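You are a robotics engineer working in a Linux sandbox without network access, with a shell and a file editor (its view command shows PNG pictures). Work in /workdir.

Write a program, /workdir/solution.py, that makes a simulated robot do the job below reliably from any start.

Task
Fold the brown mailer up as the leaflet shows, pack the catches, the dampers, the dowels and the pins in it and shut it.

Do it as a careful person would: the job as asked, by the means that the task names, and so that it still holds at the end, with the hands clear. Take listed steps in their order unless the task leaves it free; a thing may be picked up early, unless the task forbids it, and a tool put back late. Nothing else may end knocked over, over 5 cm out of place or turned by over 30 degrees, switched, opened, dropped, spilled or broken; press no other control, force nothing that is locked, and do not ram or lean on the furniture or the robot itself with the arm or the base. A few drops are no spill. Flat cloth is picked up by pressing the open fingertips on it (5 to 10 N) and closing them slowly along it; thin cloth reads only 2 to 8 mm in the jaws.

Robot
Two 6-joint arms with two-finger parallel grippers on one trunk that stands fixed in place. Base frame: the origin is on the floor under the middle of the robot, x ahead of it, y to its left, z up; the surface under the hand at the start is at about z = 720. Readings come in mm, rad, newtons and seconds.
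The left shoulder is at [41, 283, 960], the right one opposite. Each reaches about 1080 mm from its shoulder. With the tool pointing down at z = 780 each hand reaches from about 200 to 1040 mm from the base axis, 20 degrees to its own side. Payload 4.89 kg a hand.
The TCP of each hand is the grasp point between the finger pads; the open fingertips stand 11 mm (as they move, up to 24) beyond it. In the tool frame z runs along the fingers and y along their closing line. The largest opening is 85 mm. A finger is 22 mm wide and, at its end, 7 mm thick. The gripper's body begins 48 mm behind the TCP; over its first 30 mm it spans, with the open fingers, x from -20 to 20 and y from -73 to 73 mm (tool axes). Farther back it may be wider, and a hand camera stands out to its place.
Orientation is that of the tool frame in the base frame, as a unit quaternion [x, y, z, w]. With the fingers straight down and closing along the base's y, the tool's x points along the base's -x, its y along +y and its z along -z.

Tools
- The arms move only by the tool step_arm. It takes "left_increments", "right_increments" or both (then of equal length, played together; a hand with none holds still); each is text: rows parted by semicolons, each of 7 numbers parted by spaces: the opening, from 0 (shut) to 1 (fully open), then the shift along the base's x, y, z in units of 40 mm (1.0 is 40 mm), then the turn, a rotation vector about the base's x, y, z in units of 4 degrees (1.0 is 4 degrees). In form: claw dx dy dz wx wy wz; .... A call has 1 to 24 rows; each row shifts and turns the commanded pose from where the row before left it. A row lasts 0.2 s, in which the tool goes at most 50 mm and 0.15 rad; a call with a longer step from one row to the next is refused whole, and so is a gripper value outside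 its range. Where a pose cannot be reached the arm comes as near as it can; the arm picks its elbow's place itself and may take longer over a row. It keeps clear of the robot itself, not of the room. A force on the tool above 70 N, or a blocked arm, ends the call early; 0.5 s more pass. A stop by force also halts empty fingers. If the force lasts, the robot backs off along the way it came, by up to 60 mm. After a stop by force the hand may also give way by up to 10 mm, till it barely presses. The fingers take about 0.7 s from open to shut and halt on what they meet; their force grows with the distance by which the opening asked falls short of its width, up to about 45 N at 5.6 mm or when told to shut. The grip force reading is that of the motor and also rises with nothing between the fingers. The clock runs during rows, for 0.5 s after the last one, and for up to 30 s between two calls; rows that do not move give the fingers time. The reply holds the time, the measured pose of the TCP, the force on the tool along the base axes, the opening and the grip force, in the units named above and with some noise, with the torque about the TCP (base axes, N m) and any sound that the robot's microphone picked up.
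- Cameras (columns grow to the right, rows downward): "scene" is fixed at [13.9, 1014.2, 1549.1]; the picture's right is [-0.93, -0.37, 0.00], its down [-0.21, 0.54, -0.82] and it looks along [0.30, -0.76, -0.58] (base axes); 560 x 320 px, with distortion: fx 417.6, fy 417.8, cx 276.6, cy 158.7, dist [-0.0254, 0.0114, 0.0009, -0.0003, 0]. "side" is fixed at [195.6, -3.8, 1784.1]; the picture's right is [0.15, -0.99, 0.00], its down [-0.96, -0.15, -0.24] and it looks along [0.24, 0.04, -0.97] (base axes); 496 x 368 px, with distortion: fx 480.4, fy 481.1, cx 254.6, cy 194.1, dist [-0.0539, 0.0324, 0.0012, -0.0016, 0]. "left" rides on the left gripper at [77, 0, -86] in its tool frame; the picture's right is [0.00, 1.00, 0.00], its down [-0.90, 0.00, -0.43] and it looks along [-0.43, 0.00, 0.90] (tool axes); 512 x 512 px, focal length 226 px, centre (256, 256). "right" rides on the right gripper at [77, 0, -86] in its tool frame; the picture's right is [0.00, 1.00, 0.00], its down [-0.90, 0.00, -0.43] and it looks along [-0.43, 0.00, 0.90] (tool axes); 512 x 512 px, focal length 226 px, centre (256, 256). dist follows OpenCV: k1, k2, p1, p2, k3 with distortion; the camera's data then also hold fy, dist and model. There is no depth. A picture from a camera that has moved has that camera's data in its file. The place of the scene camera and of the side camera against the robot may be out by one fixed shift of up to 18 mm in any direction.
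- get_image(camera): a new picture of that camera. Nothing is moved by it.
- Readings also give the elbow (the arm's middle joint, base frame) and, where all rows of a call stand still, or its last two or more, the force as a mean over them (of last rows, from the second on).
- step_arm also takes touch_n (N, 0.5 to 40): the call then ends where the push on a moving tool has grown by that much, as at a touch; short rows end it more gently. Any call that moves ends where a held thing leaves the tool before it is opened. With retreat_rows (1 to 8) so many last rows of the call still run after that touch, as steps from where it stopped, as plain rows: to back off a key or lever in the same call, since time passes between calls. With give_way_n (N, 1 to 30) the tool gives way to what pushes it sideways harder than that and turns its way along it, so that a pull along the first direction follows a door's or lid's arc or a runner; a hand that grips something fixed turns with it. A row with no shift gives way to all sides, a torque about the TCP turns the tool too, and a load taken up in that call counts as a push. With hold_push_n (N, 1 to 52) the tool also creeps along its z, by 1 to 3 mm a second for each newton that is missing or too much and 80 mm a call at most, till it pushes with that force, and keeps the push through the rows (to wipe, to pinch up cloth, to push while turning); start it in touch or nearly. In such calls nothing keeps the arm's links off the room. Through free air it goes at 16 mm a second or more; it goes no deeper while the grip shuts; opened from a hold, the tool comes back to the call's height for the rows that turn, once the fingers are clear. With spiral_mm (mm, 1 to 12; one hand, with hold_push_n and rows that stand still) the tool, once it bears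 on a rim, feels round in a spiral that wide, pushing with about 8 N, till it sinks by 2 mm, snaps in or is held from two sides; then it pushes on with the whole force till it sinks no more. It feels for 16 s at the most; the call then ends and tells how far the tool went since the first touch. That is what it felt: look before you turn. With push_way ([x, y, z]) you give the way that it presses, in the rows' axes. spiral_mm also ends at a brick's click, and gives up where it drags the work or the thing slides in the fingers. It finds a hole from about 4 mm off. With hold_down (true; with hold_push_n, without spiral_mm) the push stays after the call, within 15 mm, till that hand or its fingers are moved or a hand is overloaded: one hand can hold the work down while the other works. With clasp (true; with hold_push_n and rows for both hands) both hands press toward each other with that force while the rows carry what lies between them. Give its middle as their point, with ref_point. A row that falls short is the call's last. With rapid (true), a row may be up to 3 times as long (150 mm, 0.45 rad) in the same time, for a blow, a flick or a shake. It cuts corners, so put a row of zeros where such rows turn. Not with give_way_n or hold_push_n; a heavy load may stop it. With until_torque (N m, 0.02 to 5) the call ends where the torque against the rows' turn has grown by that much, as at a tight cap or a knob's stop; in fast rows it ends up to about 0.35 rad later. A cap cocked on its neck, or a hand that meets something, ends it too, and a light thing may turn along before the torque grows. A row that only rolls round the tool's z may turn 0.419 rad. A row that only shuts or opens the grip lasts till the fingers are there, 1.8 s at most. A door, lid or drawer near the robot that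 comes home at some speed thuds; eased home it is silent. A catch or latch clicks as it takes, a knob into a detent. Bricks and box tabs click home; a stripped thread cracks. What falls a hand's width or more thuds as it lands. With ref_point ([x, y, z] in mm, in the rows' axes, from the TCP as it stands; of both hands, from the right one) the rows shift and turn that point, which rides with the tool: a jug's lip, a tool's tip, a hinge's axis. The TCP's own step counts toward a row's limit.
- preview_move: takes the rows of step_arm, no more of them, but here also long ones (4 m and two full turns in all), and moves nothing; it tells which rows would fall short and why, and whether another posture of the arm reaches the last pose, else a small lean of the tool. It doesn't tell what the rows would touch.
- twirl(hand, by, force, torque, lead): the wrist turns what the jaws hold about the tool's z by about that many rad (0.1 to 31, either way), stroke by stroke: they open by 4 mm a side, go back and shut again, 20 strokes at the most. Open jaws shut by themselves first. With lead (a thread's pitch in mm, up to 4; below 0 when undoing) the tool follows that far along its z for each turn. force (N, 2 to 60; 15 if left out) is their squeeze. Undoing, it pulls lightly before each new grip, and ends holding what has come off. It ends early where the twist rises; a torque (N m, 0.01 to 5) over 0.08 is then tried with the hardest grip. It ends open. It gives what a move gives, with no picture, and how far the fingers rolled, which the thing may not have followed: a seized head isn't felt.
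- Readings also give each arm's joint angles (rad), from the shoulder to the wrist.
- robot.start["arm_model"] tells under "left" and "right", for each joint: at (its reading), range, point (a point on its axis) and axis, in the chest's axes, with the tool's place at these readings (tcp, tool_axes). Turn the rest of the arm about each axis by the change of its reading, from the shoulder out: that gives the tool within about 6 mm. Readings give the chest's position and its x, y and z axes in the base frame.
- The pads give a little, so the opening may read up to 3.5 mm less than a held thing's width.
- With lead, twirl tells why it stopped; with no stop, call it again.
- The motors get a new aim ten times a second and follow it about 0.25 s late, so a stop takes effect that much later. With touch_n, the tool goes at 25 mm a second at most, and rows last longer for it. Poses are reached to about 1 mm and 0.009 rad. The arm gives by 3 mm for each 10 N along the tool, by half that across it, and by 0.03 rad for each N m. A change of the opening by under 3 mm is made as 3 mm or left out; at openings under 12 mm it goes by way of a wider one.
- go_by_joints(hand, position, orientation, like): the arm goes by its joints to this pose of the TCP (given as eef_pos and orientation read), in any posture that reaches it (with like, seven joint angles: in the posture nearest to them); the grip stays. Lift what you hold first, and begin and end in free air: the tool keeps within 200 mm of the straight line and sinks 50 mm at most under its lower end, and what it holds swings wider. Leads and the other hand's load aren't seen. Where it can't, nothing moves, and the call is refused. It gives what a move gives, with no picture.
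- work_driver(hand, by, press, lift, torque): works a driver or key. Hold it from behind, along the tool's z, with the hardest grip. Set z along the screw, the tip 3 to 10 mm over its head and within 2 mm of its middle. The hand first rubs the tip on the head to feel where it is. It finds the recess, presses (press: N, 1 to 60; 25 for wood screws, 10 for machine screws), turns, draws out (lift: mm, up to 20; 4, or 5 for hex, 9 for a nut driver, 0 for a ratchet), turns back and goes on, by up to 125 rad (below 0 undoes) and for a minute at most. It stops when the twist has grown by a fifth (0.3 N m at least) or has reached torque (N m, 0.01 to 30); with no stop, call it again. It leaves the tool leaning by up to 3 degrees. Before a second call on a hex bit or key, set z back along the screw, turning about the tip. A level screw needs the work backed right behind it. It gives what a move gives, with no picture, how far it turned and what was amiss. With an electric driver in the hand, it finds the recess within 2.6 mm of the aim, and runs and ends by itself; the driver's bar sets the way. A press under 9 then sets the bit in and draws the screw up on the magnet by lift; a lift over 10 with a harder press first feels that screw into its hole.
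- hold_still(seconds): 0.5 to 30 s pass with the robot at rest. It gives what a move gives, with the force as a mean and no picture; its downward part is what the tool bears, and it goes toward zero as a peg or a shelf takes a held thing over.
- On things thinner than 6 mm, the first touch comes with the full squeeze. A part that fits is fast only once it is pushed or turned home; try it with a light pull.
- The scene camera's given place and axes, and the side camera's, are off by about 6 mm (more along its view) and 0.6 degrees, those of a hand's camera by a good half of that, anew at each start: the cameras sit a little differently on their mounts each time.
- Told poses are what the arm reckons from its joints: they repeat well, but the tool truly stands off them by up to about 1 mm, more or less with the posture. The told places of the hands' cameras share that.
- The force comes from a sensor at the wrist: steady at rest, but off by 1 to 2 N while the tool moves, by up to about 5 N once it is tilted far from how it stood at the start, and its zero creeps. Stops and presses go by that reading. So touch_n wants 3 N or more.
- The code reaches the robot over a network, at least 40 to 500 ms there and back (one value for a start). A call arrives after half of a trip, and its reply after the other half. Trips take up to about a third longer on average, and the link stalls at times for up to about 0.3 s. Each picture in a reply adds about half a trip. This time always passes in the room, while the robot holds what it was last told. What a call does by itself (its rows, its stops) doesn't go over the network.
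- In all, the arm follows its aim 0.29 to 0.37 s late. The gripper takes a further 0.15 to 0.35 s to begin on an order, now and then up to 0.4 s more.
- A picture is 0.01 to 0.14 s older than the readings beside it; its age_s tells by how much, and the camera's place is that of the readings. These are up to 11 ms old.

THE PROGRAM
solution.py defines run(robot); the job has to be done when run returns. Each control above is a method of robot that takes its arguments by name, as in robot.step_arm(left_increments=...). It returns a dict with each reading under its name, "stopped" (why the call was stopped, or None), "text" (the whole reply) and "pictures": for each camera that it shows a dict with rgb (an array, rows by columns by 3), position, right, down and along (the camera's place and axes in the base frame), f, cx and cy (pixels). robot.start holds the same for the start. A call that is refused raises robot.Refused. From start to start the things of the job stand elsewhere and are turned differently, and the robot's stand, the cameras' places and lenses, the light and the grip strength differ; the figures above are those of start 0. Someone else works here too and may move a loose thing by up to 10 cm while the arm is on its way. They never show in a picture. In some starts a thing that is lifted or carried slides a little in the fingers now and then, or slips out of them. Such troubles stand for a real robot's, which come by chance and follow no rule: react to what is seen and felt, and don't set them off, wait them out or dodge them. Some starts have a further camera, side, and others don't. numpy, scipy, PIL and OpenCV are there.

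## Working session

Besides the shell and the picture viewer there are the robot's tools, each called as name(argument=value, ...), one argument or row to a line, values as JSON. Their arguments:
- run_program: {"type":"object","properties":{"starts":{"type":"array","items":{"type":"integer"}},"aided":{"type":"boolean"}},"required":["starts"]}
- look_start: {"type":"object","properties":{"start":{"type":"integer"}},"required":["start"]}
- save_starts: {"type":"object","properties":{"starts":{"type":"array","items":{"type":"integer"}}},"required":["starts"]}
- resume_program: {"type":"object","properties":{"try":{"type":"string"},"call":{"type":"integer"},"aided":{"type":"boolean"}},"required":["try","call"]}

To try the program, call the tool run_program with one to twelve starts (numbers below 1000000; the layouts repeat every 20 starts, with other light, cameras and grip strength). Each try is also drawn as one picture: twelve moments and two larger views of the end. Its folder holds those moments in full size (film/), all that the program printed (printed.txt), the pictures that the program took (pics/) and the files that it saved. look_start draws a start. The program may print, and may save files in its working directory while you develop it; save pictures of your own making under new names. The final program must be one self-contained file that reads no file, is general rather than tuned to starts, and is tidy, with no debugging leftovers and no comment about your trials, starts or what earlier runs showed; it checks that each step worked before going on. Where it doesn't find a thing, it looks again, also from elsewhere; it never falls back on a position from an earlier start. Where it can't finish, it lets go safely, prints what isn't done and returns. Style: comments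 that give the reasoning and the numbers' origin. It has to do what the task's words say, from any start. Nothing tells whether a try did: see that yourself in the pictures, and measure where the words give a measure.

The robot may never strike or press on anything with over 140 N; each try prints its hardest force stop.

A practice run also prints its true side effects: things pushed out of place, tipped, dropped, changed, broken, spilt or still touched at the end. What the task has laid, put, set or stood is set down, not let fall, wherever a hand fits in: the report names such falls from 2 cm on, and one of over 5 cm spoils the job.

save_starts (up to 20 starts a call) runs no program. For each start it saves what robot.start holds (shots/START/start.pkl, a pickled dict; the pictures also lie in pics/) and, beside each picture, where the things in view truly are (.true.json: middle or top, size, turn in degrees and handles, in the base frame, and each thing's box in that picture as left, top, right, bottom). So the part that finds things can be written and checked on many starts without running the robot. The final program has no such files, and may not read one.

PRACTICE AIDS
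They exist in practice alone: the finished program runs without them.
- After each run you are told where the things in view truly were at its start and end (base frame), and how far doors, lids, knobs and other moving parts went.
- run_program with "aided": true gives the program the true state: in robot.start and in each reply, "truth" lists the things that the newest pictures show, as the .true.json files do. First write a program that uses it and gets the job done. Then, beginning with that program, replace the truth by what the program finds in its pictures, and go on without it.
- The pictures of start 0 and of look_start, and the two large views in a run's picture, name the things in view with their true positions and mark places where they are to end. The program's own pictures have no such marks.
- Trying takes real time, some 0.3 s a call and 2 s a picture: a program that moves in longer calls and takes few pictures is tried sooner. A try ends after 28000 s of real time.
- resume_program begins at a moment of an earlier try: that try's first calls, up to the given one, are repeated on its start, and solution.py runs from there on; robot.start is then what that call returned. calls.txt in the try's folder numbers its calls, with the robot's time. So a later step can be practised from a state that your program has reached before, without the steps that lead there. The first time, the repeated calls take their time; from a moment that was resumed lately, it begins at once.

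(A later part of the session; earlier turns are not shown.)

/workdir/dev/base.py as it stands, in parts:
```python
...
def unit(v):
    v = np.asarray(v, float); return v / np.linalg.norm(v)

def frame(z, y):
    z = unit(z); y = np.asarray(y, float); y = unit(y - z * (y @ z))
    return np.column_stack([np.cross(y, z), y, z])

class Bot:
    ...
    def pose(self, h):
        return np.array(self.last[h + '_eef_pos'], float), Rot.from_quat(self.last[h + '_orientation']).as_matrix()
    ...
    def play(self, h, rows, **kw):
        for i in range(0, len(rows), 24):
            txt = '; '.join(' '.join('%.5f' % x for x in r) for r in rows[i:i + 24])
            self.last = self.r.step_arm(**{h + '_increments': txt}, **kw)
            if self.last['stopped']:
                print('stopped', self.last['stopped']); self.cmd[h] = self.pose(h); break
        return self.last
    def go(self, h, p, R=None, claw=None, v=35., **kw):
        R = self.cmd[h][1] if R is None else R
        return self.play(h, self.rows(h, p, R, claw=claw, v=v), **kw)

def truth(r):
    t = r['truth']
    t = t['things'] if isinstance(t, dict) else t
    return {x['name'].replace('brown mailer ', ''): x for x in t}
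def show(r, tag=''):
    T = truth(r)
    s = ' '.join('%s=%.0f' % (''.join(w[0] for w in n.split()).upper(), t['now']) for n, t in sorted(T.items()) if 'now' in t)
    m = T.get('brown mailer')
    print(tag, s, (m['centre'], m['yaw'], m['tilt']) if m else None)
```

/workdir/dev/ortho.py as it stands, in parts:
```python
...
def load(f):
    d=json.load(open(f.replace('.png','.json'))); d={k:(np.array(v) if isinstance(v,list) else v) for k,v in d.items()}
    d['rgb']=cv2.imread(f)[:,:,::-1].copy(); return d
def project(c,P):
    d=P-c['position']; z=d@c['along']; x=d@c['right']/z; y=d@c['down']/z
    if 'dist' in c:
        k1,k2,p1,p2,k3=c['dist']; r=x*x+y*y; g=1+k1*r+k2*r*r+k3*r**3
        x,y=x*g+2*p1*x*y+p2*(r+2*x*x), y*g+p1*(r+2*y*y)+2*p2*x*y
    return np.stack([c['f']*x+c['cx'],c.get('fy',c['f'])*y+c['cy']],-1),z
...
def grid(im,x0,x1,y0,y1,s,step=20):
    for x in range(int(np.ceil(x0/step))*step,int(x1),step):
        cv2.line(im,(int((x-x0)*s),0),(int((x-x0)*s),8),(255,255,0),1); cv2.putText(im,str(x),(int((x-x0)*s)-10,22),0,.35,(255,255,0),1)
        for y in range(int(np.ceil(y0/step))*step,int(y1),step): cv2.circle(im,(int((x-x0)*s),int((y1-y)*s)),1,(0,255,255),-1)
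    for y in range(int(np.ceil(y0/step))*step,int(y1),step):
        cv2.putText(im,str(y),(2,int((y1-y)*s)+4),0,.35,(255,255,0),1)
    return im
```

```bash
cd /workdir; head -70 runs/004_start1/printed.txt | grep -v -E "joint|elbow|chest|orient"; python3 -c "
import cv2;print(cv2.imread('runs/004_start1/film.png').shape, cv2.imread('runs/004_start1/film/00_0s.png').shape)"; ls runs/004_start1/film
```

```text
left [-40   0  60] [-39.   -0.   59.6] F [0.  0.6 0.5] 0.0 3.6
right [222   0  60] [2.222e+02 1.000e-01 6.000e+01] F [-0.3  0.1  0.3] 0.0 5.8
left [-40   0  12] [-39.2   0.5  12.4] F [0.1 0.5 0.7] 0.0 7.0
stopped stopped in row 1 (left hand): the force on the tool changed by as much as was asked; the commanded pose now lies on the row's line, as far along as the tool got
left [-40   0  -5] [-39.5   1.    6.5] F [-0.1  0.8  1.5] 0.0 8.3
t: 8.3
left_eef_pos: [506.4, 44.4, 749.2]
left_ft_force: [0.8, 0.1, 1.5]
left_ft_torque: [-0.01, 0.06, -0.02]
left_width: 0.0
left_grasp_force: 32.8
right_eef_pos: [514.9, -225.3, 803.8]
right_ft_force: [0.3, 0.1, -0.1]
right_ft_torque: [-0.02, 0.04, 0.01]
right_width: 0.0
right_grasp_force: 32.6
stopped in row 1 (left hand): the force on the tool changed by as much as was asked; the commanded pose now lies on the row's line, as far along as the tool got
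right [224   0   8] [224.1  -0.3   8.2] F [ 0.1 -0.1  0.2] 0.0 9.5
stopped stopped in row 1 (right hand): the force on the tool passed its limit at 70 N (the readings are from after the stop); the commanded pose is now the measured one
right [224   0  -5] [ 2.238e+02 -7.000e-01  2.000e-01] F [-0.2 -0.2  0.3] 0.0 10.9
t: 10.9
left_eef_pos: [506.2, 44.3, 749.2]
left_ft_force: [0.7, -0.4, 0.7]
left_ft_torque: [0.01, 0.13, -0.03]
left_width: 0.0
left_grasp_force: 33.0
right_eef_pos: [514.2, -226.8, 744.2]
right_ft_force: [-0.2, 0.2, 0.3]
right_ft_torque: [-0.04, -0.01, 0.01]
right_width: 0.0
right_grasp_force: 0.0
stops so far: 1, the hardest at 70 N
stopped in row 1 (right hand): the force on the tool passed its limit at 70 N (the readings are from after the stop); the commanded pose is now the measured one
 BW=-0 FW=0 LBE=0 LFE=0 LOW=0 LWT=-0 RBE=0 RIW=-0 ROW=0 RWT=-0 ([507.0, -3.0, 721.0], -88.0, 0)
right [224.    0.    0.5] [223.8   0.8   0. ] F [ 0.3 -0.   0.2] 0.0 12.2
right [221.    0.    0.5] [2.211e+02 1.000e-01 0.000e+00] F [ 0.   0.4 -0.2] 0.0 13.2
right [220.    0.    0.5] [219.8   0.3   0. ] F [ 0.2 -0.3 -0.5] 0.0 14.3
right [219.    0.    0.5] [218.6   0.5   0.3] F [0.4 0.2 0. ] 0.0 15.4
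right [218.    0.    0.5] [2.186e+02 4.000e-01 2.000e-01] F [ 0.3  0.5 -0.4] 0.0 16.4
right [217.    0.    0.5] [217.1   0.4   0.3] F [ 0.6  0.3 -0.1] 0.0 17.4
 BW=-0 FW=0 LBE=0 LFE=0 LOW=0 LWT=-0 RBE=0 RIW=-0 ROW=0 RWT=0 ([508.0, 0.0, 721.0], -88.0, 0)
right [216.8   0.    6.4] [217.    0.4   5.9] F [-0.  -0.1 -0.7] 0.0 18.8
a=3 BW=-0 FW=0 LBE=0 LFE=0 LOW=0 LWT=-0 RBE=0 RIW=-0 ROW=0 RWT=0 ([508.0, 0.0, 721.0], -88.0, 0)
right [216.4   0.   12.2] [216.6   0.5  12.4] F [ 0.1  0.3 -0.2] 0.0 19.8
a=6 BW=-0 FW=0 LBE=0 LFE=0 LOW=0 LWT=-0 RBE=0 RIW=-0 ROW=0 RWT=0 ([508.0, 0.0, 721.0], -88.0, 0)
right [215.3   0.   19.9] [215.3   0.4  19.4] F [-0.3  0.2 -0.2] 0.0 20.8
a=10 BW=-0 FW=0 LBE=0 LFE=0 LOW=0 LWT=-0 RBE=0 RIW=-0 ROW=0 RWT=0 ([508.0, 0.0, 721.0], -88.0, 0)
right [213.2   0.   29.5] [ 2.133e+02 -2.000e-01  2.900e+01] F [ 0.5  0.3 -0.3] 0.0 21.8
a=15 BW=-0 FW=0 LBE=0 LFE=0 LOW=0 LWT=-0 RBE=0 RIW=-0 ROW=0 RWT=-0 ([508.0, 0.0, 721.0], -88.0, 0)
right [210.2   0.   38.8] [210.2   0.   38.3] F [ 0.2 -0.  -0.6] 0.0 22.8
a=20 BW=-0 FW=0 LBE=0 LFE=0 LOW=0 LWT=-0 RBE=0 RIW=-0 ROW=0 RWT=-0 ([508.0, 0.0, 721.0], -88.0, 0)
right [202.    0.   56.5] [202.2   0.8  56.3] F [-0.4  0.1 -0.2] 0.0 23.9
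(1000, 1280, 3) (400, 640, 3)
00_0s.png
01_0s.png
02_6s.png
03_6s.png
04_11s.png
05_11s.png
06_16s.png
07_16s.png
08_22s.png
09_22s.png
10_26s.png
11_26s.png
```

View /workdir/runs/004_start1/film.png

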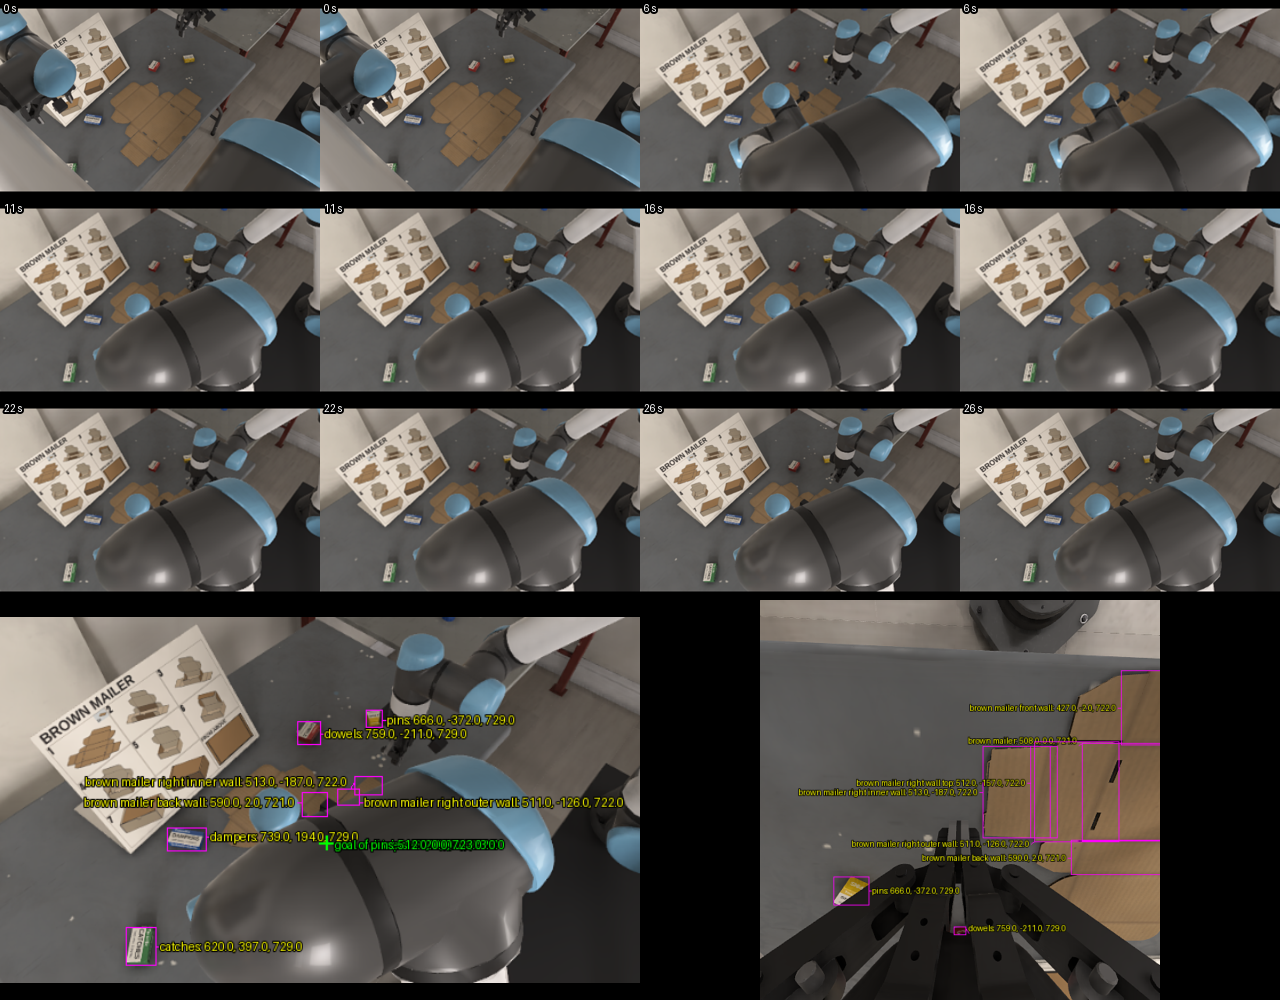

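```bash
cd /workdir; cat >> dev/base.py <<'EOF'
_log = open('log.txt', 'w')
def print(*a):
    _log.write(' '.join(str(x) for x in a) + '\n'); _log.flush()
np.set_printoptions(suppress=True, precision=1, linewidth=200)
class Box:
    def __init__(self, b, m):
        self.b = b; self.set(m)
    def set(self, m):
        self.c = np.array(m['centre'], float); self.c[2] = 720; self.B = Rot.from_rotvec([0, 0, math.radians(m['yaw'])]).as_matrix()
    def rows(self, h, p, z=None, y=None, L=24, **kw):
        R = self.b.cmd[h][1] if z is None else frame(self.B @ np.array(z, float), self.B @ np.array(y, float))
        return self.b.rows(h, self.c + self.B @ np.array(p, float) - R[:, 2] * L, R, **kw)
    def rep(self, h, tag='', L=24):
        r = self.b.last; q, Rq = self.b.pose(h)
        print(h[0], tag, self.B.T @ (q + Rq[:, 2] * L - self.c), 'F', self.B.T @ r[h + '_ft_force'], 'w', r[h + '_width'], 't', r['t'])
    def tip(self, h, p, z=None, y=None, L=24, claw=None, v=35., n=None, still=0, **kw):
        rows = self.rows(h, p, z, y, L, claw=claw, v=v, n=n)
        r = self.b.play(h, rows + [[rows[0][0], 0, 0, 0, 0, 0, 0]] * still, **kw)
        self.rep(h, np.array(p, float), L); return r
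EOF
cat > dev/e3.py <<'EOF'
def run(robot):
    b = Bot(robot); X = Box(b, truth(robot.start)['brown mailer']); tip = X.tip
    zl = [0.35, 0, -1]
    tip('left', [-40, 0, 60], zl, [0, -1, 0], claw=0)
    tip('right', [224, 0, 60], [0, 0, -1], [-1, 0, 0], claw=0)
    tip('left', [-40, 0, 10])
    r = b.play('left', [[0,0,0,0,0,0,0]]*8, hold_push_n=15, hold_down=True, push_way=[0,0,-1]); X.rep('left'); print(r['text'][-400:])
    tip('right', [224, 0, 3])
    for z in [2,1,0.5,0,-0.5,-1,-1.5,-2,-3,-4,-2,-1,0,0.5]:
        tip('right', [224, 0, z], still=2)
    for x in [222, 221, 220, 219.5, 219, 218.5]:
        tip('right', [x, 0, 0.5], still=2)
    X.rep('left')
    show(robot.get_image(camera='right'))
    for a in [1,2,3, 6, 10, 15, 20, 30]:
        t = math.radians(a)
        r = tip('right', [98 + 7 + 113.5 * math.cos(t), 0, 0.5 + 113.5 * math.sin(t)], v=3, still=2)
        show(robot.get_image(camera='right'))
    tip('right', [240, 0, 60])
    show(robot.get_image(camera='right'))
EOF
cat dev/base.py dev/e3.py > solution.py
```

```text
(no output)
```

run_program(
  starts=[1],
  aided=true,
)

```text
start 1: the program ran to its end; ended at 58 s after 44 calls; force stops 0; side effects: wr box is still touched; picture: runs/005_start1/film.png
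truly, at the start (base frame, mm): brown mailer middle [507.0, -3.0, 721.0], turned -88.0 degrees; catches middle [620.0, 397.0, 729.0], turned 134.0 degrees; brown mailer inside top [511.0, -3.0, 723.0], turned -88.0 degrees; dampers middle [739.0, 194.0, 729.0], turned -147.0 degrees; dowels middle [759.0, -211.0, 729.0], turned 106.0 degrees; pins middle [666.0, -372.0, 729.0], turned 55.0 degrees; brown mailer right inner wall middle [512.0, -190.0, 721.0], turned to 0.0 degrees (shut 90.0, open 0.0); brown mailer right back ear middle [591.0, -119.0, 721.0], turned to 0.0 degrees (shut 90.0, open 0.0); brown mailer right wall top middle [512.0, -159.0, 721.0], turned to 0.0 degrees (shut 90.0, open 0.0); brown mailer right lid wing middle [672.0, -105.0, 721.0], turned to 0.0 degrees (shut 90.0, open 0.0); brown mailer right outer wall middle [511.0, -129.0, 721.0], turned to -0.0 degrees (shut 90.0, open 0.0); brown mailer right front ear middle [430.0, -123.0, 721.0], turned to -0.0 degrees (shut 90.0, open 0.0); brown mailer back wall middle [589.0, 0.0, 721.0], turned to -0.0 degrees (shut 90.0, open 0.0); brown mailer left inner wall middle [501.0, 184.0, 721.0], turned to 0.0 degrees (shut 90.0, open 0.0); brown mailer lid middle [668.0, 2.0, 721.0], turned to -0.0 degrees (shut 90.0, open 0.0); brown mailer left back ear middle [584.0, 118.0, 721.0], turned to 0.0 degrees (shut 90.0, open 0.0)
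truly, at the end (base frame, mm): brown mailer middle [507.0, -3.0, 721.0], turned -88.0 degrees; catches middle [620.0, 397.0, 729.0], turned 134.0 degrees; brown mailer inside top [511.0, -3.0, 723.0], turned -88.0 degrees; dampers middle [739.0, 194.0, 729.0], turned -147.0 degrees; dowels middle [759.0, -211.0, 729.0], turned 106.0 degrees; pins middle [666.0, -372.0, 729.0], turned 55.0 degrees; brown mailer left outer wall middle [504.0, 123.0, 721.0], turned to 0.0 degrees (shut 90.0, open 0.0); brown mailer right inner wall middle [513.0, -190.0, 723.0], turned to -0.0 degrees (shut 90.0, open 0.0); brown mailer back wall middle [589.0, 0.0, 721.0], turned to 0.0 degrees (shut 90.0, open 0.0); brown mailer front wall middle [426.0, -5.0, 721.0], turned to 0.0 degrees (shut 90.0, open 0.0); brown mailer left back ear middle [584.0, 118.0, 722.0], turned to 0.0 degrees (shut 90.0, open 0.0); brown mailer left front ear middle [424.0, 113.0, 722.0], turned to 0.0 degrees (shut 90.0, open 0.0); brown mailer left wall top middle [503.0, 154.0, 722.0], turned to -0.0 degrees (shut 90.0, open 0.0); brown mailer right wall top middle [512.0, -160.0, 722.0], turned to 0.1 degrees (shut 90.0, open 0.0); brown mailer right outer wall middle [511.0, -129.0, 722.0], turned to 0.9 degrees (shut 90.0, open 0.0); brown mailer left inner wall middle [502.0, 184.0, 722.0], turned to -0.0 degrees (shut 90.0, open 0.0)
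truly, parts that move: brown mailer right inner wall turns from 90 (shut) to 0 (open) degrees: 0 at the start, 0 to 0 on the way, -0 at the end; brown mailer right back ear turns from 90 (shut) to 0 (open) degrees: 0 at the start, 0 to 0 on the way, 0 at the end; brown mailer right wall top turns from 90 (shut) to 0 (open) degrees: 0 at the start, 0 to 0.1 on the way, 0.1 at the end; brown mailer right lid wing turns from 90 (shut) to 0 (open) degrees: 0 at the start, 0 to 0 on the way, 0 at the end; brown mailer right outer wall turns from 90 (shut) to 0 (open) degrees: -0 at the start, -0 to 1 on the way, 0.9 at the end; brown mailer right front ear turns from 90 (shut) to 0 (open) degrees: -0 at the start, -0 to -0 on the way, -0 at the end; brown mailer back wall turns from 90 (shut) to 0 (open) degrees: -0 at the start, -0 to -0 on the way, 0 at the end; brown mailer left inner wall turns from 90 (shut) to 0 (open) degrees: 0 at the start, 0 to 0 on the way, -0 at the end
```

```bash
cd /workdir; cat $(ls -d runs/* | tail -1)/log.txt
```

```text
l [-40.   0.  60.] [-39.3   0.   59.9] F [0.1 0.4 0.4] w 0.0 t 3.5
r [224.   0.  60.] [223.7  -0.1  60. ] F [-0.2 -0.2  0.4] w 0.0 t 5.8
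l [-40.   0.  10.] [-39.    0.5   9.8] F [0.  0.6 0.5] w 0.0 t 6.9
l  [-39.1   0.6   6.2] F [-1.1 -2.4 13.8] w 0.0 t 9.3
, 0.3, 0.3]
right_mean force: [0.06, 0.13, 0.24]
right_ft_torque: [-0.05, 0.03, 0.0]
right_width: 0.0
right_grasp_force: 32.5
right_joint angles: [0.124, 0.34, 0.0, 2.161, 2.499, 1.567, 0.091]
right_elbow: [200.1, -395.1, 1361.2]
left joints allow a turn about the tool's z of: [4.887, -1.047]
chest position: [-0.1, -0.1, 960.1]
chest axes: [[1.0, 0.0, 0.0003], [0.0, 1.0, 0.0], [-0.0003, 0.0, 1.0]]
r [224.   0.   3.] [223.8  -0.3   2.7] F [-0.2 -0.1  0.4] w 0.0 t 10.6
r [224.   0.   2.] [223.9  -0.6   2. ] F [-0.1  0.2  0. ] w 0.0 t 11.9
r [224.   0.   1.] [224.4  -0.1   1.2] F [-0.3  0.   0.3] w 0.0 t 13.4
r [224.    0.    0.5] [223.9   0.2   0.4] F [-0.2  0.1  0.4] w 0.0 t 14.8
r [224.   0.   0.] [223.9   0.2  -0.1] F [-0.1  0.1  1.2] w 0.0 t 16.2
r [224.    0.   -0.5] [223.9   0.2  -0.1] F [0.  0.4 1.4] w 0.0 t 17.6
r [224.   0.  -1.] [223.9   0.2  -0.1] F [-0.2  0.5  2.4] w 0.0 t 19.0
r [224.    0.   -1.5] [223.9   0.2  -0.1] F [ 0.2 -0.1  5.7] w 0.0 t 20.4
r [224.   0.  -2.] [223.9   0.2  -0.1] F [-0.1 -0.1  5.6] w 0.0 t 21.8
r [224.   0.  -3.] [223.9   0.2  -0.1] F [ 0.4 -0.5  8.3] w 0.0 t 23.2
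r [224.   0.  -4.] [223.9   0.2  -0.1] F [ 0.6 -1.4 11.1] w 0.0 t 24.7
r [224.   0.  -2.] [223.9   0.2  -0.1] F [-0.  -0.5  5.6] w 0.0 t 26.1
r [224.   0.  -1.] [223.9   0.2  -0.1] F [0.  0.5 2.9] w 0.0 t 27.5
r [224.   0.   0.] [223.9  -0.2   0. ] F [ 0.1 -0.1  0.4] w 0.0 t 28.9
r [224.    0.    0.5] [223.9  -0.1   0.1] F [ 0.1 -0.   0.1] w 0.0 t 30.3
r [222.    0.    0.5] [222.4  -0.2   0.2] F [0.  0.1 0.1] w 0.0 t 31.7
r [221.    0.    0.5] [220.7  -0.1   0.5] F [-0.1  0.   0.1] w 0.0 t 33.1
r [220.    0.    0.5] [220.2   0.3   0.6] F [0.  0.1 0.1] w 0.0 t 34.5
r [219.5   0.    0.5] [220.2   0.3   0.6] F [ 0.1 -0.1 -0.2] w 0.0 t 36.0
r [219.    0.    0.5] [219.3  -0.7   0.8] F [ 0.4 -0.1 -0.1] w 0.0 t 37.4
r [218.5   0.    0.5] [218.7   0.1  -0.1] F [0.8 0.2 0.2] w 0.0 t 38.8
l  [-39.1   1.    6.2] F [-1. -2. 14.] w 0.0 t 38.8
 BW=0 FW=0 LBE=0 LFE=0 LOW=0 LWT=-0 RBE=0 RIW=-0 ROW=0 RWT=-0 ([507.0, -3.0, 721.0], -88.0, 0)
r [218.5   0.    2.5] [218.8  -0.1   2.1] F [0.2 0.5 0. ] w 0.0 t 40.5
 BW=0 FW=0 LBE=0 LFE=0 LOW=0 LWT=-0 RBE=0 RIW=-0 ROW=1 RWT=0 ([507.0, -3.0, 721.0], -88.0, 0)
r [218.4   0.    4.5] [218.8  -0.2   4.4] F [-0.3  0.5 -0.5] w 0.0 t 42.3
 BW=0 FW=0 LBE=0 LFE=0 LOW=0 LWT=-0 RBE=0 RIW=-0 ROW=1 RWT=0 ([507.0, -3.0, 721.0], -88.0, 0)
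r [218.3   0.    6.4] [218.4   0.2   6.5] F [-0.1  0.2 -0.4] w 0.0 t 44.1
 BW=0 FW=0 LBE=0 LFE=0 LOW=0 LWT=-0 RBE=0 RIW=-0 ROW=1 RWT=0 ([507.0, -3.0, 721.0], -88.0, 0)
r [217.9   0.   12.4] [218.1  -0.2  11.9] F [-0.1 -0.1 -0.3] w 0.0 t 46.0
 BW=0 FW=0 LBE=0 LFE=0 LOW=0 LWT=-0 RBE=0 RIW=-0 ROW=1 RWT=0 ([507.0, -3.0, 721.0], -88.0, 0)
r [216.8   0.   20.2] [216.8  -0.   20. ] F [-0.3  0.2 -0.7] w 0.0 t 48.1
 BW=0 FW=0 LBE=0 LFE=0 LOW=0 LWT=-0 RBE=0 RIW=-0 ROW=1 RWT=0 ([507.0, -3.0, 721.0], -88.0, 0)
r [214.6   0.   29.9] [214.9   0.2  29.6] F [-0.  -0.1 -0.5] w 0.0 t 50.4
 BW=0 FW=0 LBE=0 LFE=0 LOW=0 LWT=-0 RBE=0 RIW=-0 ROW=1 RWT=0 ([507.0, -3.0, 721.0], -88.0, 0)
r [211.7   0.   39.3] [211.5   0.4  39.6] F [ 0.2  0.1 -0.4] w 0.0 t 52.8
 BW=0 FW=0 LBE=0 LFE=0 LOW=0 LWT=-0 RBE=0 RIW=-0 ROW=1 RWT=0 ([507.0, -3.0, 721.0], -88.0, 0)
r [203.3   0.   57.2] [204.2   0.4  57.5] F [-0.1  0.  -0.4] w 0.0 t 55.8
 BW=0 FW=0 LBE=0 LFE=0 LOW=0 LWT=-0 RBE=0 RIW=-0 ROW=1 RWT=0 ([507.0, -3.0, 721.0], -88.0, 0)
r [240.   0.  60.] [239.5   0.1  60.6] F [-0.8  0.4 -0.3] w 0.0 t 57.3
 BW=0 FW=0 LBE=0 LFE=0 LIW=-0 LOW=0 LWT=-0 RIW=-0 ROW=1 RWT=0 ([507.0, -3.0, 721.0], -88.0, 0)
```

```bash
cd /workdir; cat > dev/e3.py <<'EOF'
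def run(robot):
    b = Bot(robot); X = Box(b, truth(robot.start)['brown mailer']); tip = X.tip
    zl = [0.6, 0, -1]
    tip('left', [-60, 0, 60], zl, [0, -1, 0], claw=0)
    tip('right', [224, 0, 60], [0, 0, -1], [-1, 0, 0], claw=0)
    tip('left', [-60, 0, 12])
    r = b.play('left', [[0,0,0,0,0,0,0]]*8, hold_push_n=20, hold_down=True, push_way=[0,0,-1]); X.rep('left')
    tip('right', [224, 0, 3]); tip('right', [224, 0, 0.7])
    for x in [219, 218, 217, 216.5]:
        tip('right', [x, 0, 0.7], still=2)
    for a in [1,2,4, 8, 15, 22, 30]:
        t = math.radians(a)
        r = tip('right', [98 + 7 + 111.5 * math.cos(t), 0, 0.7 + 111.5 * math.sin(t)], v=3, still=2)
        show(robot.get_image(camera='right'))
    tip('right', [215, 0, 56]); show(robot.get_image(camera='right'))
    b.last=robot.hold_still(seconds=10);  show(robot.get_image(camera='right'))
EOF
cat dev/base.py dev/e3.py > solution.py
```

```text
(no output)
```

run_program(
  starts=[1],
  aided=true,
)

```text
start 1: the program ran to its end; ended at 45 s after 28 calls; force stops 0; side effects: wr box is still touched; picture: runs/006_start1/film.png
truly, at the start (base frame, mm): brown mailer middle [507.0, -3.0, 721.0], turned -88.0 degrees; catches middle [620.0, 397.0, 729.0], turned 134.0 degrees; brown mailer inside top [511.0, -3.0, 723.0], turned -88.0 degrees; dampers middle [739.0, 194.0, 729.0], turned -147.0 degrees; dowels middle [759.0, -211.0, 729.0], turned 106.0 degrees; pins middle [666.0, -372.0, 729.0], turned 55.0 degrees; brown mailer right inner wall middle [512.0, -190.0, 721.0], turned to 0.0 degrees (shut 90.0, open 0.0); brown mailer right back ear middle [591.0, -119.0, 721.0], turned to 0.0 degrees (shut 90.0, open 0.0); brown mailer right wall top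 middle [512.0, -159.0, 721.0], turned to 0.0 degrees (shut 90.0, open 0.0); brown mailer right lid wing middle [672.0, -105.0, 721.0], turned to 0.0 degrees (shut 90.0, open 0.0); brown mailer right outer wall middle [511.0, -129.0, 721.0], turned to -0.0 degrees (shut 90.0, open 0.0); brown mailer right front ear middle [430.0, -123.0, 721.0], turned to -0.0 degrees (shut 90.0, open 0.0); brown mailer back wall middle [589.0, 0.0, 721.0], turned to -0.0 degrees (shut 90.0, open 0.0); brown mailer left inner wall middle [501.0, 184.0, 721.0], turned to 0.0 degrees (shut 90.0, open 0.0); brown mailer lid middle [668.0, 2.0, 721.0], turned to -0.0 degrees (shut 90.0, open 0.0); brown mailer left back ear middle [584.0, 118.0, 721.0], turned to 0.0 degrees (shut 90.0, open 0.0)
truly, at the end (base frame, mm): brown mailer middle [507.0, -3.0, 721.0], turned -88.0 degrees; catches middle [620.0, 397.0, 729.0], turned 134.0 degrees; brown mailer inside top [511.0, -3.0, 723.0], turned -88.0 degrees; dampers middle [739.0, 194.0, 729.0], turned -147.0 degrees; dowels middle [759.0, -211.0, 729.0], turned 106.0 degrees; pins middle [666.0, -372.0, 729.0], turned 55.0 degrees; brown mailer left outer wall middle [504.0, 123.0, 721.0], turned to 0.0 degrees (shut 90.0, open 0.0); brown mailer right inner wall middle [513.0, -190.0, 722.0], turned to 0.0 degrees (shut 90.0, open 0.0); brown mailer left wall top middle [503.0, 154.0, 722.0], turned to -0.0 degrees (shut 90.0, open 0.0); brown mailer left front ear middle [424.0, 113.0, 722.0], turned to 0.0 degrees (shut 90.0, open 0.0); brown mailer left back ear middle [584.0, 118.0, 722.0], turned to 0.0 degrees (shut 90.0, open 0.0); brown mailer right wall top middle [512.0, -160.0, 722.0], turned to -0.0 degrees (shut 90.0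, open 0.0); brown mailer front wall middle [426.0, -5.0, 722.0], turned to 0.0 degrees (shut 90.0, open 0.0); brown mailer back wall middle [589.0, 0.0, 721.0], turned to 0.0 degrees (shut 90.0, open 0.0); brown mailer left inner wall middle [502.0, 184.0, 722.0], turned to -0.0 degrees (shut 90.0, open 0.0); brown mailer right outer wall middle [511.0, -129.0, 721.0], turned to 0.0 degrees (shut 90.0, open 0.0)
truly, parts that move: brown mailer right inner wall turns from 90 (shut) to 0 (open) degrees: 0 at the start, 0 to 0 on the way, 0 at the end; brown mailer right back ear turns from 90 (shut) to 0 (open) degrees: 0 at the start, 0 to 0 on the way, 0 at the end; brown mailer right wall top turns from 90 (shut) to 0 (open) degrees: 0 at the start, 0 to 0 on the way, -0 at the end; brown mailer right lid wing turns from 90 (shut) to 0 (open) degrees: 0 at the start, 0 to 0 on the way, 0 at the end; brown mailer right outer wall turns from 90 (shut) to 0 (open) degrees: -0 at the start, -0 to 0.1 on the way, 0 at the end; brown mailer right front ear turns from 90 (shut) to 0 (open) degrees: -0 at the start, -0 to -0 on the way, -0 at the end; brown mailer back wall turns from 90 (shut) to 0 (open) degrees: -0 at the start, -0 to -0 on the way, 0 at the end; brown mailer left inner wall turns from 90 (shut) to 0 (open) degrees: 0 at the start, 0 to 0 on the way, -0 at the end
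```

```bash
cd /workdir; cat $(ls -d runs/* | tail -1)/log.txt
```

```text
l [-60.   0.  60.] [-59.7  -0.3  60.5] F [-0.3  0.7  0.8] w 0.0 t 3.6
r [224.   0.  60.] [224.    0.   59.7] F [-0.1  0.4  0.7] w 0.0 t 5.9
l [-60.   0.  12.] [-59.6  -0.3  12.1] F [0.4 0.6 0.5] w 0.0 t 7.1
l  [-60.    0.    8.1] F [-0.5 -3.3 22.1] w 0.0 t 9.5
r [224.   0.   3.] [224.2  -0.4   2.9] F [-0.  -0.2  0.4] w 0.0 t 10.7
r [224.    0.    0.7] [223.4  -0.    0.3] F [-0.1  0.2  0. ] w 0.0 t 11.7
r [219.    0.    0.7] [219.3  -0.2   0.5] F [ 0.4 -0.1  0.1] w 0.0 t 13.1
r [218.    0.    0.7] [218.   -0.2   1.5] F [1.  0.1 2.5] w 0.0 t 14.6
r [217.    0.    0.7] [217.2  -0.1   2.2] F [ 2.7 -0.2  4.2] w 0.0 t 16.0
r [216.5   0.    0.7] [217.2  -0.1   2.2] F [ 2.4 -0.4  4.2] w 0.0 t 17.4
r [216.5   0.    2.6] [216.6   0.2   2.6] F [ 0.8 -0.4  1.1] w 0.0 t 18.8
 BW=0 FW=0 LBE=0 LFE=0 LIW=-0 LOW=0 LWT=-0 RIW=-0 ROW=0 RWT=-0 ([507.0, -3.0, 721.0], -88.0, 0)
r [216.4   0.    4.6] [216.6   0.1   4.2] F [ 0.2 -0.  -0.2] w 0.0 t 20.5
 BW=0 FW=0 LBE=0 LFE=0 LIW=-0 LOW=0 LWT=-0 RIW=-0 ROW=0 RWT=-0 ([507.0, -3.0, 721.0], -88.0, 0)
r [216.2   0.    8.5] [216.1  -0.1   7.8] F [-0.1 -0.3 -0.5] w 0.0 t 22.5
 BW=0 FW=0 LBE=0 LFE=0 LIW=-0 LOW=0 LWT=-0 RIW=-0 ROW=0 RWT=-0 ([507.0, -3.0, 721.0], -88.0, 0)
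r [215.4   0.   16.2] [215.3   0.2  16. ] F [-0.1 -0.2 -0.1] w 0.0 t 24.6
 BW=0 FW=0 LBE=0 LFE=0 LIW=-0 LOW=0 LWT=-0 RIW=-0 ROW=0 RWT=-0 ([507.0, -3.0, 721.0], -88.0, 0)
r [212.7   0.   29.6] [213.4   0.   29.5] F [-0.2 -0.4 -0.2] w 0.0 t 27.2
 BW=0 FW=0 LBE=0 LFE=0 LIW=-0 LOW=0 LWT=-0 RIW=-0 ROW=0 RWT=-0 ([507.0, -3.0, 721.0], -88.0, 0)
r [208.4   0.   42.5] [208.9   0.4  42.4] F [-0.2  0.  -0.1] w 0.0 t 29.7
 BW=0 FW=0 LBE=0 LFE=0 LIW=-0 LOW=0 LWT=-0 RIW=-0 ROW=0 RWT=-0 ([507.0, -3.0, 721.0], -88.0, 0)
r [201.6   0.   56.4] [201.8   0.4  56.2] F [-0.3  0.1  0.1] w 0.0 t 32.5
 BW=0 FW=0 LBE=0 LFE=0 LIW=-0 LOW=0 LWT=-0 RIW=-0 ROW=0 RWT=-0 ([507.0, -3.0, 721.0], -88.0, 0)
r [215.   0.  56.] [214.7  -0.1  55.7] F [-0.5 -0.1  0. ] w 0.0 t 33.9
 BW=0 FW=0 LBE=0 LFE=0 LIW=-0 LOW=0 LWT=-0 RIW=-0 ROW=0 RWT=-0 ([507.0, -3.0, 721.0], -88.0, 0)
 BW=0 FW=0 LBE=0 LFE=0 LIW=-0 LOW=0 LWT=-0 RIW=0 ROW=0 RWT=-0 ([507.0, -3.0, 721.0], -88.0, 0)
```

```bash
cd /workdir; cat >> dev/base.py <<'EOF'
Ct = np.column_stack([[0, 1, 0], [-0.902, 0, -0.431], [-0.431, 0, 0.902]])
def cam_pose(cam, along, right):
    along = unit(along); right = np.asarray(right, float); right = unit(right - along * (right @ along))
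    R = np.column_stack([right, np.cross(along, right), along]) @ Ct.T; R = frame(R[:, 2], R[:, 1])
    return np.asarray(cam, float) - R @ np.array([77, 0, -86.]), R
EOF
cat > dev/e4.py <<'EOF'
def run(robot):
    b = Bot(robot)
    P = np.array([520., -150, 900])
    b.go('right', P, frame([0,0,-1],[-1,0,0]), claw=1)
    # left camera looks along -y, pitched up so the target is in the free half of the picture
    def shot(d, dz, pitch=0.5):
        p, R = cam_pose(P + [0, d, dz], [0, -1, pitch], [1, 0, 0])
        r = b.go('left', p, R); print(p, r['left_eef_pos'], r['right_eef_pos'], r['right_orientation'], r['right_width'])
        robot.get_image(camera='left')
    b.go('left', [520, 300, 1050])
    shot(330, 100); 
    b.go('right', P, claw=0, v=1); b.play('right', [[0]*7]*5)
    shot(330, 100); shot(170, 0)
    shot(330, 100)
    b.go('right', P, frame([0,0,-1],[0,1,0]))
    shot(330, 100); shot(170, 0)
EOF
cat dev/base.py dev/e4.py > solution.py
```

```text
(no output)
```

run_program(
  starts=[0],
)

```text
start 0: the program ran to its end; ended at 28 s after 17 calls; force stops 0; side effects: none; picture: runs/007_start0/film.png
truly, at the start (base frame, mm): brown mailer middle [383.0, 38.0, 721.0], turned -94.0 degrees; catches middle [522.0, 260.0, 729.0], turned -78.0 degrees; brown mailer inside top [387.0, 38.0, 723.0], turned -94.0 degrees; dampers middle [401.0, 349.0, 729.0], turned 17.0 degrees; dowels middle [363.0, -369.0, 729.0], turned 93.0 degrees; pins middle [450.0, -243.0, 729.0], turned 109.0 degrees; brown mailer left lid wing middle [553.0, 133.0, 721.0], turned to 0.0 degrees (shut 90.0, open 0.0); brown mailer left back ear middle [472.0, 150.0, 721.0], turned to 0.0 degrees (shut 90.0, open 0.0); mailer leaflet middle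 [746.0, -104.0, 853.0], turned -105.0 degrees; brown mailer right lid wing middle [538.0, -81.0, 721.0], turned to 0.0 degrees (shut 90.0, open 0.0); brown mailer left inner wall middle [397.0, 224.0, 721.0], turned to 0.0 degrees (shut 90.0, open 0.0); brown mailer right back ear middle [455.0, -86.0, 721.0], turned to 0.0 degrees (shut 90.0, open 0.0); brown mailer left wall top middle [395.0, 194.0, 721.0], turned to 0.0 degrees (shut 90.0, open 0.0); brown mailer left outer wall middle [393.0, 164.0, 721.0], turned to -0.0 degrees (shut 90.0, open 0.0); brown mailer lid middle [545.0, 26.0, 721.0], turned to -0.0 degrees (shut 90.0, open 0.0); brown mailer tuck flap middle [621.0, 20.0, 721.0], turned to -0.0 degrees (shut 90.0, open 0.0)
truly, at the end (base frame, mm): brown mailer middle [383.0, 38.0, 721.0], turned -94.0 degrees; catches middle [522.0, 260.0, 729.0], turned -78.0 degrees; brown mailer inside top [387.0, 38.0, 723.0], turned -94.0 degrees; dampers middle [401.0, 349.0, 729.0], turned 17.0 degrees; dowels middle [363.0, -369.0, 729.0], turned 93.0 degrees; pins middle [450.0, -243.0, 729.0], turned 109.0 degrees; brown mailer right lid wing middle [538.0, -81.0, 721.0], turned to 0.0 degrees (shut 90.0, open 0.0); brown mailer right back ear middle [455.0, -86.0, 721.0], turned to 0.0 degrees (shut 90.0, open 0.0); brown mailer right inner wall middle [370.0, -149.0, 721.0], turned to 0.0 degrees (shut 90.0, open 0.0); brown mailer right wall top middle [372.0, -119.0, 721.0], turned to 0.0 degrees (shut 90.0, open 0.0); brown mailer right outer wall middle [374.0, -88.0, 721.0], turned to -0.0 degrees (shut 90.0, open 0.0); mailer leaflet middle [746.0, -104.0, 853.0], turned -105.0 degrees; brown mailer lid middle [545.0, 26.0, 721.0], turned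 to -0.0 degrees (shut 90.0, open 0.0); brown mailer back wall middle [465.0, 32.0, 721.0], turned to -0.0 degrees (shut 90.0, open 0.0); brown mailer tuck flap middle [621.0, 20.0, 721.0], turned to -0.0 degrees (shut 90.0, open 0.0); brown mailer right front ear middle [295.0, -75.0, 721.0], turned to -0.0 degrees (shut 90.0, open 0.0)
truly, parts that move: brown mailer left lid wing turns from 90 (shut) to 0 (open) degrees: 0 at the start, 0 to 0 on the way, 0 at the end; brown mailer left back ear turns from 90 (shut) to 0 (open) degrees: 0 at the start, 0 to 0 on the way, 0 at the end; brown mailer right lid wing turns from 90 (shut) to 0 (open) degrees: 0 at the start, 0 to 0 on the way, 0 at the end; brown mailer left inner wall turns from 90 (shut) to 0 (open) degrees: 0 at the start, 0 to 0 on the way, 0 at the end; brown mailer right back ear turns from 90 (shut) to 0 (open) degrees: 0 at the start, 0 to 0 on the way, 0 at the end; brown mailer left wall top turns from 90 (shut) to 0 (open) degrees: 0 at the start, 0 to 0 on the way, 0 at the end; brown mailer left outer wall turns from 90 (shut) to 0 (open) degrees: -0 at the start, -0 to -0 on the way, -0 at the end; brown mailer lid turns from 90 (shut) to 0 (open) degrees: -0 at the start, -0 to -0 on the way, -0 at the end
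```

```bash
cd /workdir; D=$(ls -d runs/* | tail -1); cat $D/log.txt; python3 - $D <<'EOF'
import sys; sys.path.insert(0,'dev')
from ortho import *
fs=sorted(glob.glob(sys.argv[1]+'/pics/*left.png'))[1:]
def front(c,x0,x1,y0,y1,s):
    X,Y=np.meshgrid(np.arange(x0,x1,1/s),np.arange(y1,y0,-1/s))
    P=np.stack([520+X,X*0-150,900+Y],-1); uv,zz=project(c,P)
    im=cv2.remap(c['rgb'],(uv[...,0]-.5).astype('f4'),(uv[...,1]-.5).astype('f4'),cv2.INTER_CUBIC)
    im=(255*(im/255.)**0.6).astype('u1')
    return grid(im,x0,x1,y0,y1,s)
C=[load(f) for f in fs]
a=np.hstack([front(C[i],-120,120,-40,220,2) for i in (0,1,4)])
b=np.hstack([front(C[i],-72,72,-35,60,5) for i in (2,5)])
cv2.imwrite('/tmp/a.png',np.vstack([a,b])[:,:,::-1])
EOF
```

```text
[ 520.    95.4 1078.5] [519.8, 94.5, 1078.7] [519.7, -150.0, 899.8] [-0.706, 0.708, -0.001, 0.001] 85.1
[ 520.    95.4 1078.5] [520.1, 94.0, 1078.5] [519.7, -149.9, 899.7] [-0.706, 0.708, 0.0, 0.0] 0.0
[520.  -64.6 978.5] [519.9, 49.8, 1050.8] [519.7, -149.8, 899.8] [-0.706, 0.708, -0.001, 0.001] 0.0
[ 520.    95.4 1078.5] [520.2, 209.3, 1151.0] [519.7, -149.6, 899.8] [-0.706, 0.708, 0.0, 0.001] 0.0
[ 520.    95.4 1078.5] [520.4, 209.4, 1150.9] [519.6, -149.7, 899.7] [-0.001, 1.0, 0.002, 0.002] 0.0
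[520.  -64.6 978.5] [519.4, 49.6, 1050.3] [519.6, -149.9, 899.6] [-0.001, 1.0, 0.001, 0.002] 0.0
```

View /tmp/a.png

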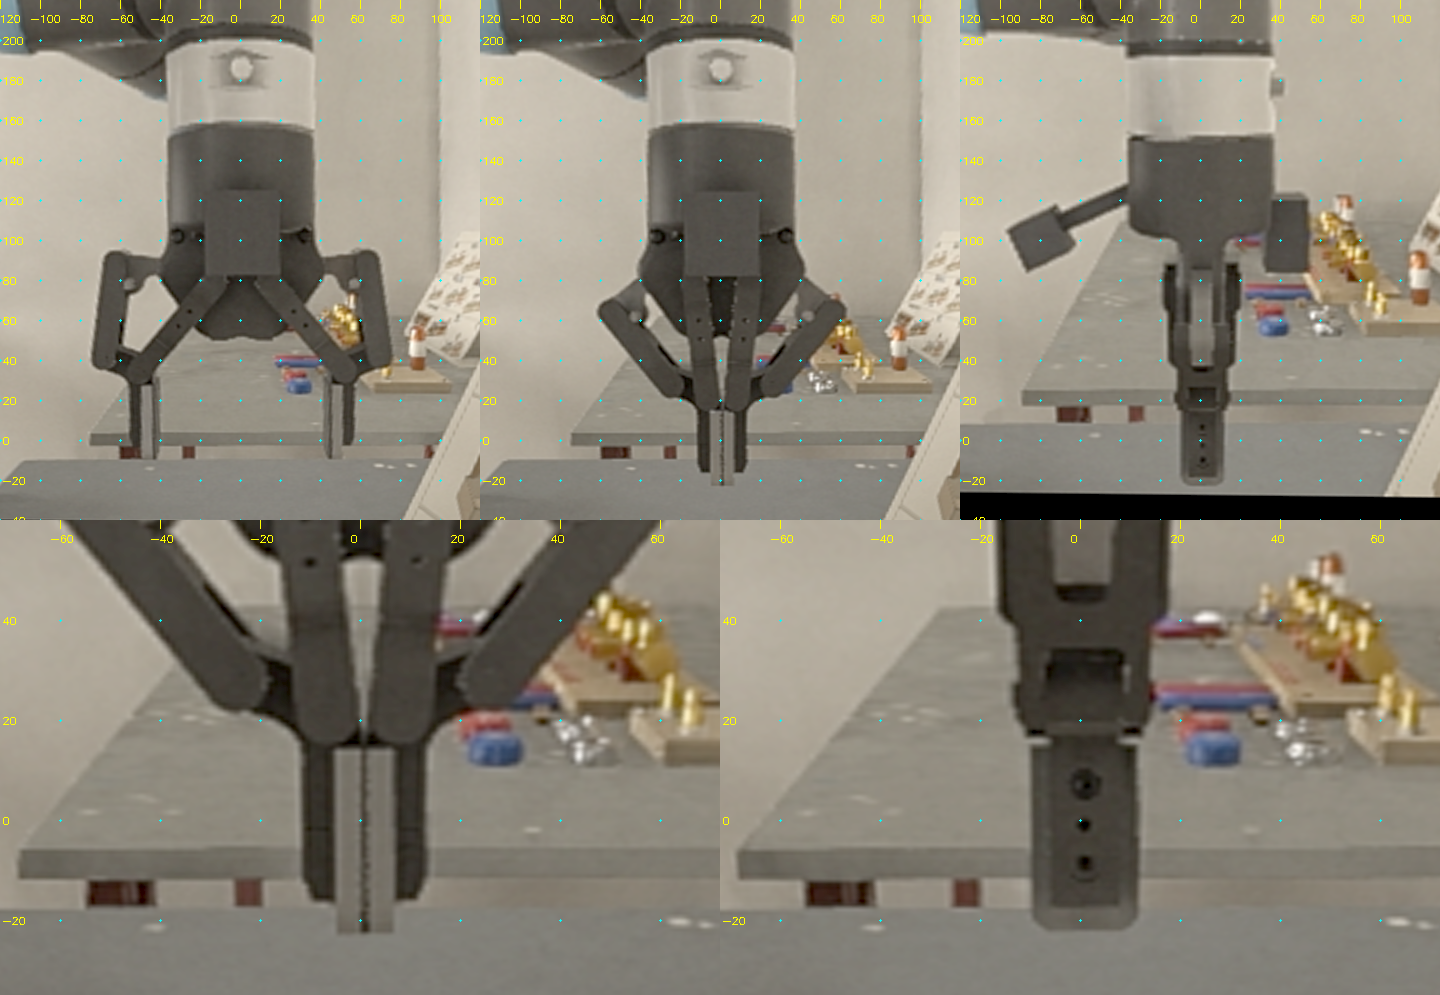

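```bash
cd /workdir
cat > dev/e3.py <<'EOF'
def run(robot):
    b = Bot(robot); X = Box(b, truth(robot.start)['brown mailer']); tip = X.tip
    zl = [0.6, 0, -1]
    tip('left', [-60, 0, 60], zl, [0, -1, 0], claw=0)
    tip('right', [229, 0, 60], [0, 0, -1], [0, -1, 0], claw=0)
    print(b.cmd['right'][1], X.B)
    tip('left', [-60, 0, 12])
    r = b.play('left', [[0,0,0,0,0,0,0]]*8, hold_push_n=20, hold_down=True, push_way=[0,0,-1]); X.rep('left')
    tip('right', [229, 0, 3]); tip('right', [229, 0, 0.3])
    for x in [224, 223, 222, 221, 220.5]:
        tip('right', [x, 0, 0.3], still=2)
    for a in [1,2,4, 8, 15, 22, 30]:
        t = math.radians(a)
        r = tip('right', [98 + 11 + 111.5 * math.cos(t), 0, 0.3 + 111.5 * math.sin(t)], v=3, still=2)
        show(robot.get_image(camera='right'))
    tip('right', [220, 0, 56]); show(robot.get_image(camera='right'))
    b.last=robot.hold_still(seconds=10);  show(robot.get_image(camera='right'))
EOF
cat dev/base.py dev/e3.py > solution.py
```

```text
(no output)
```

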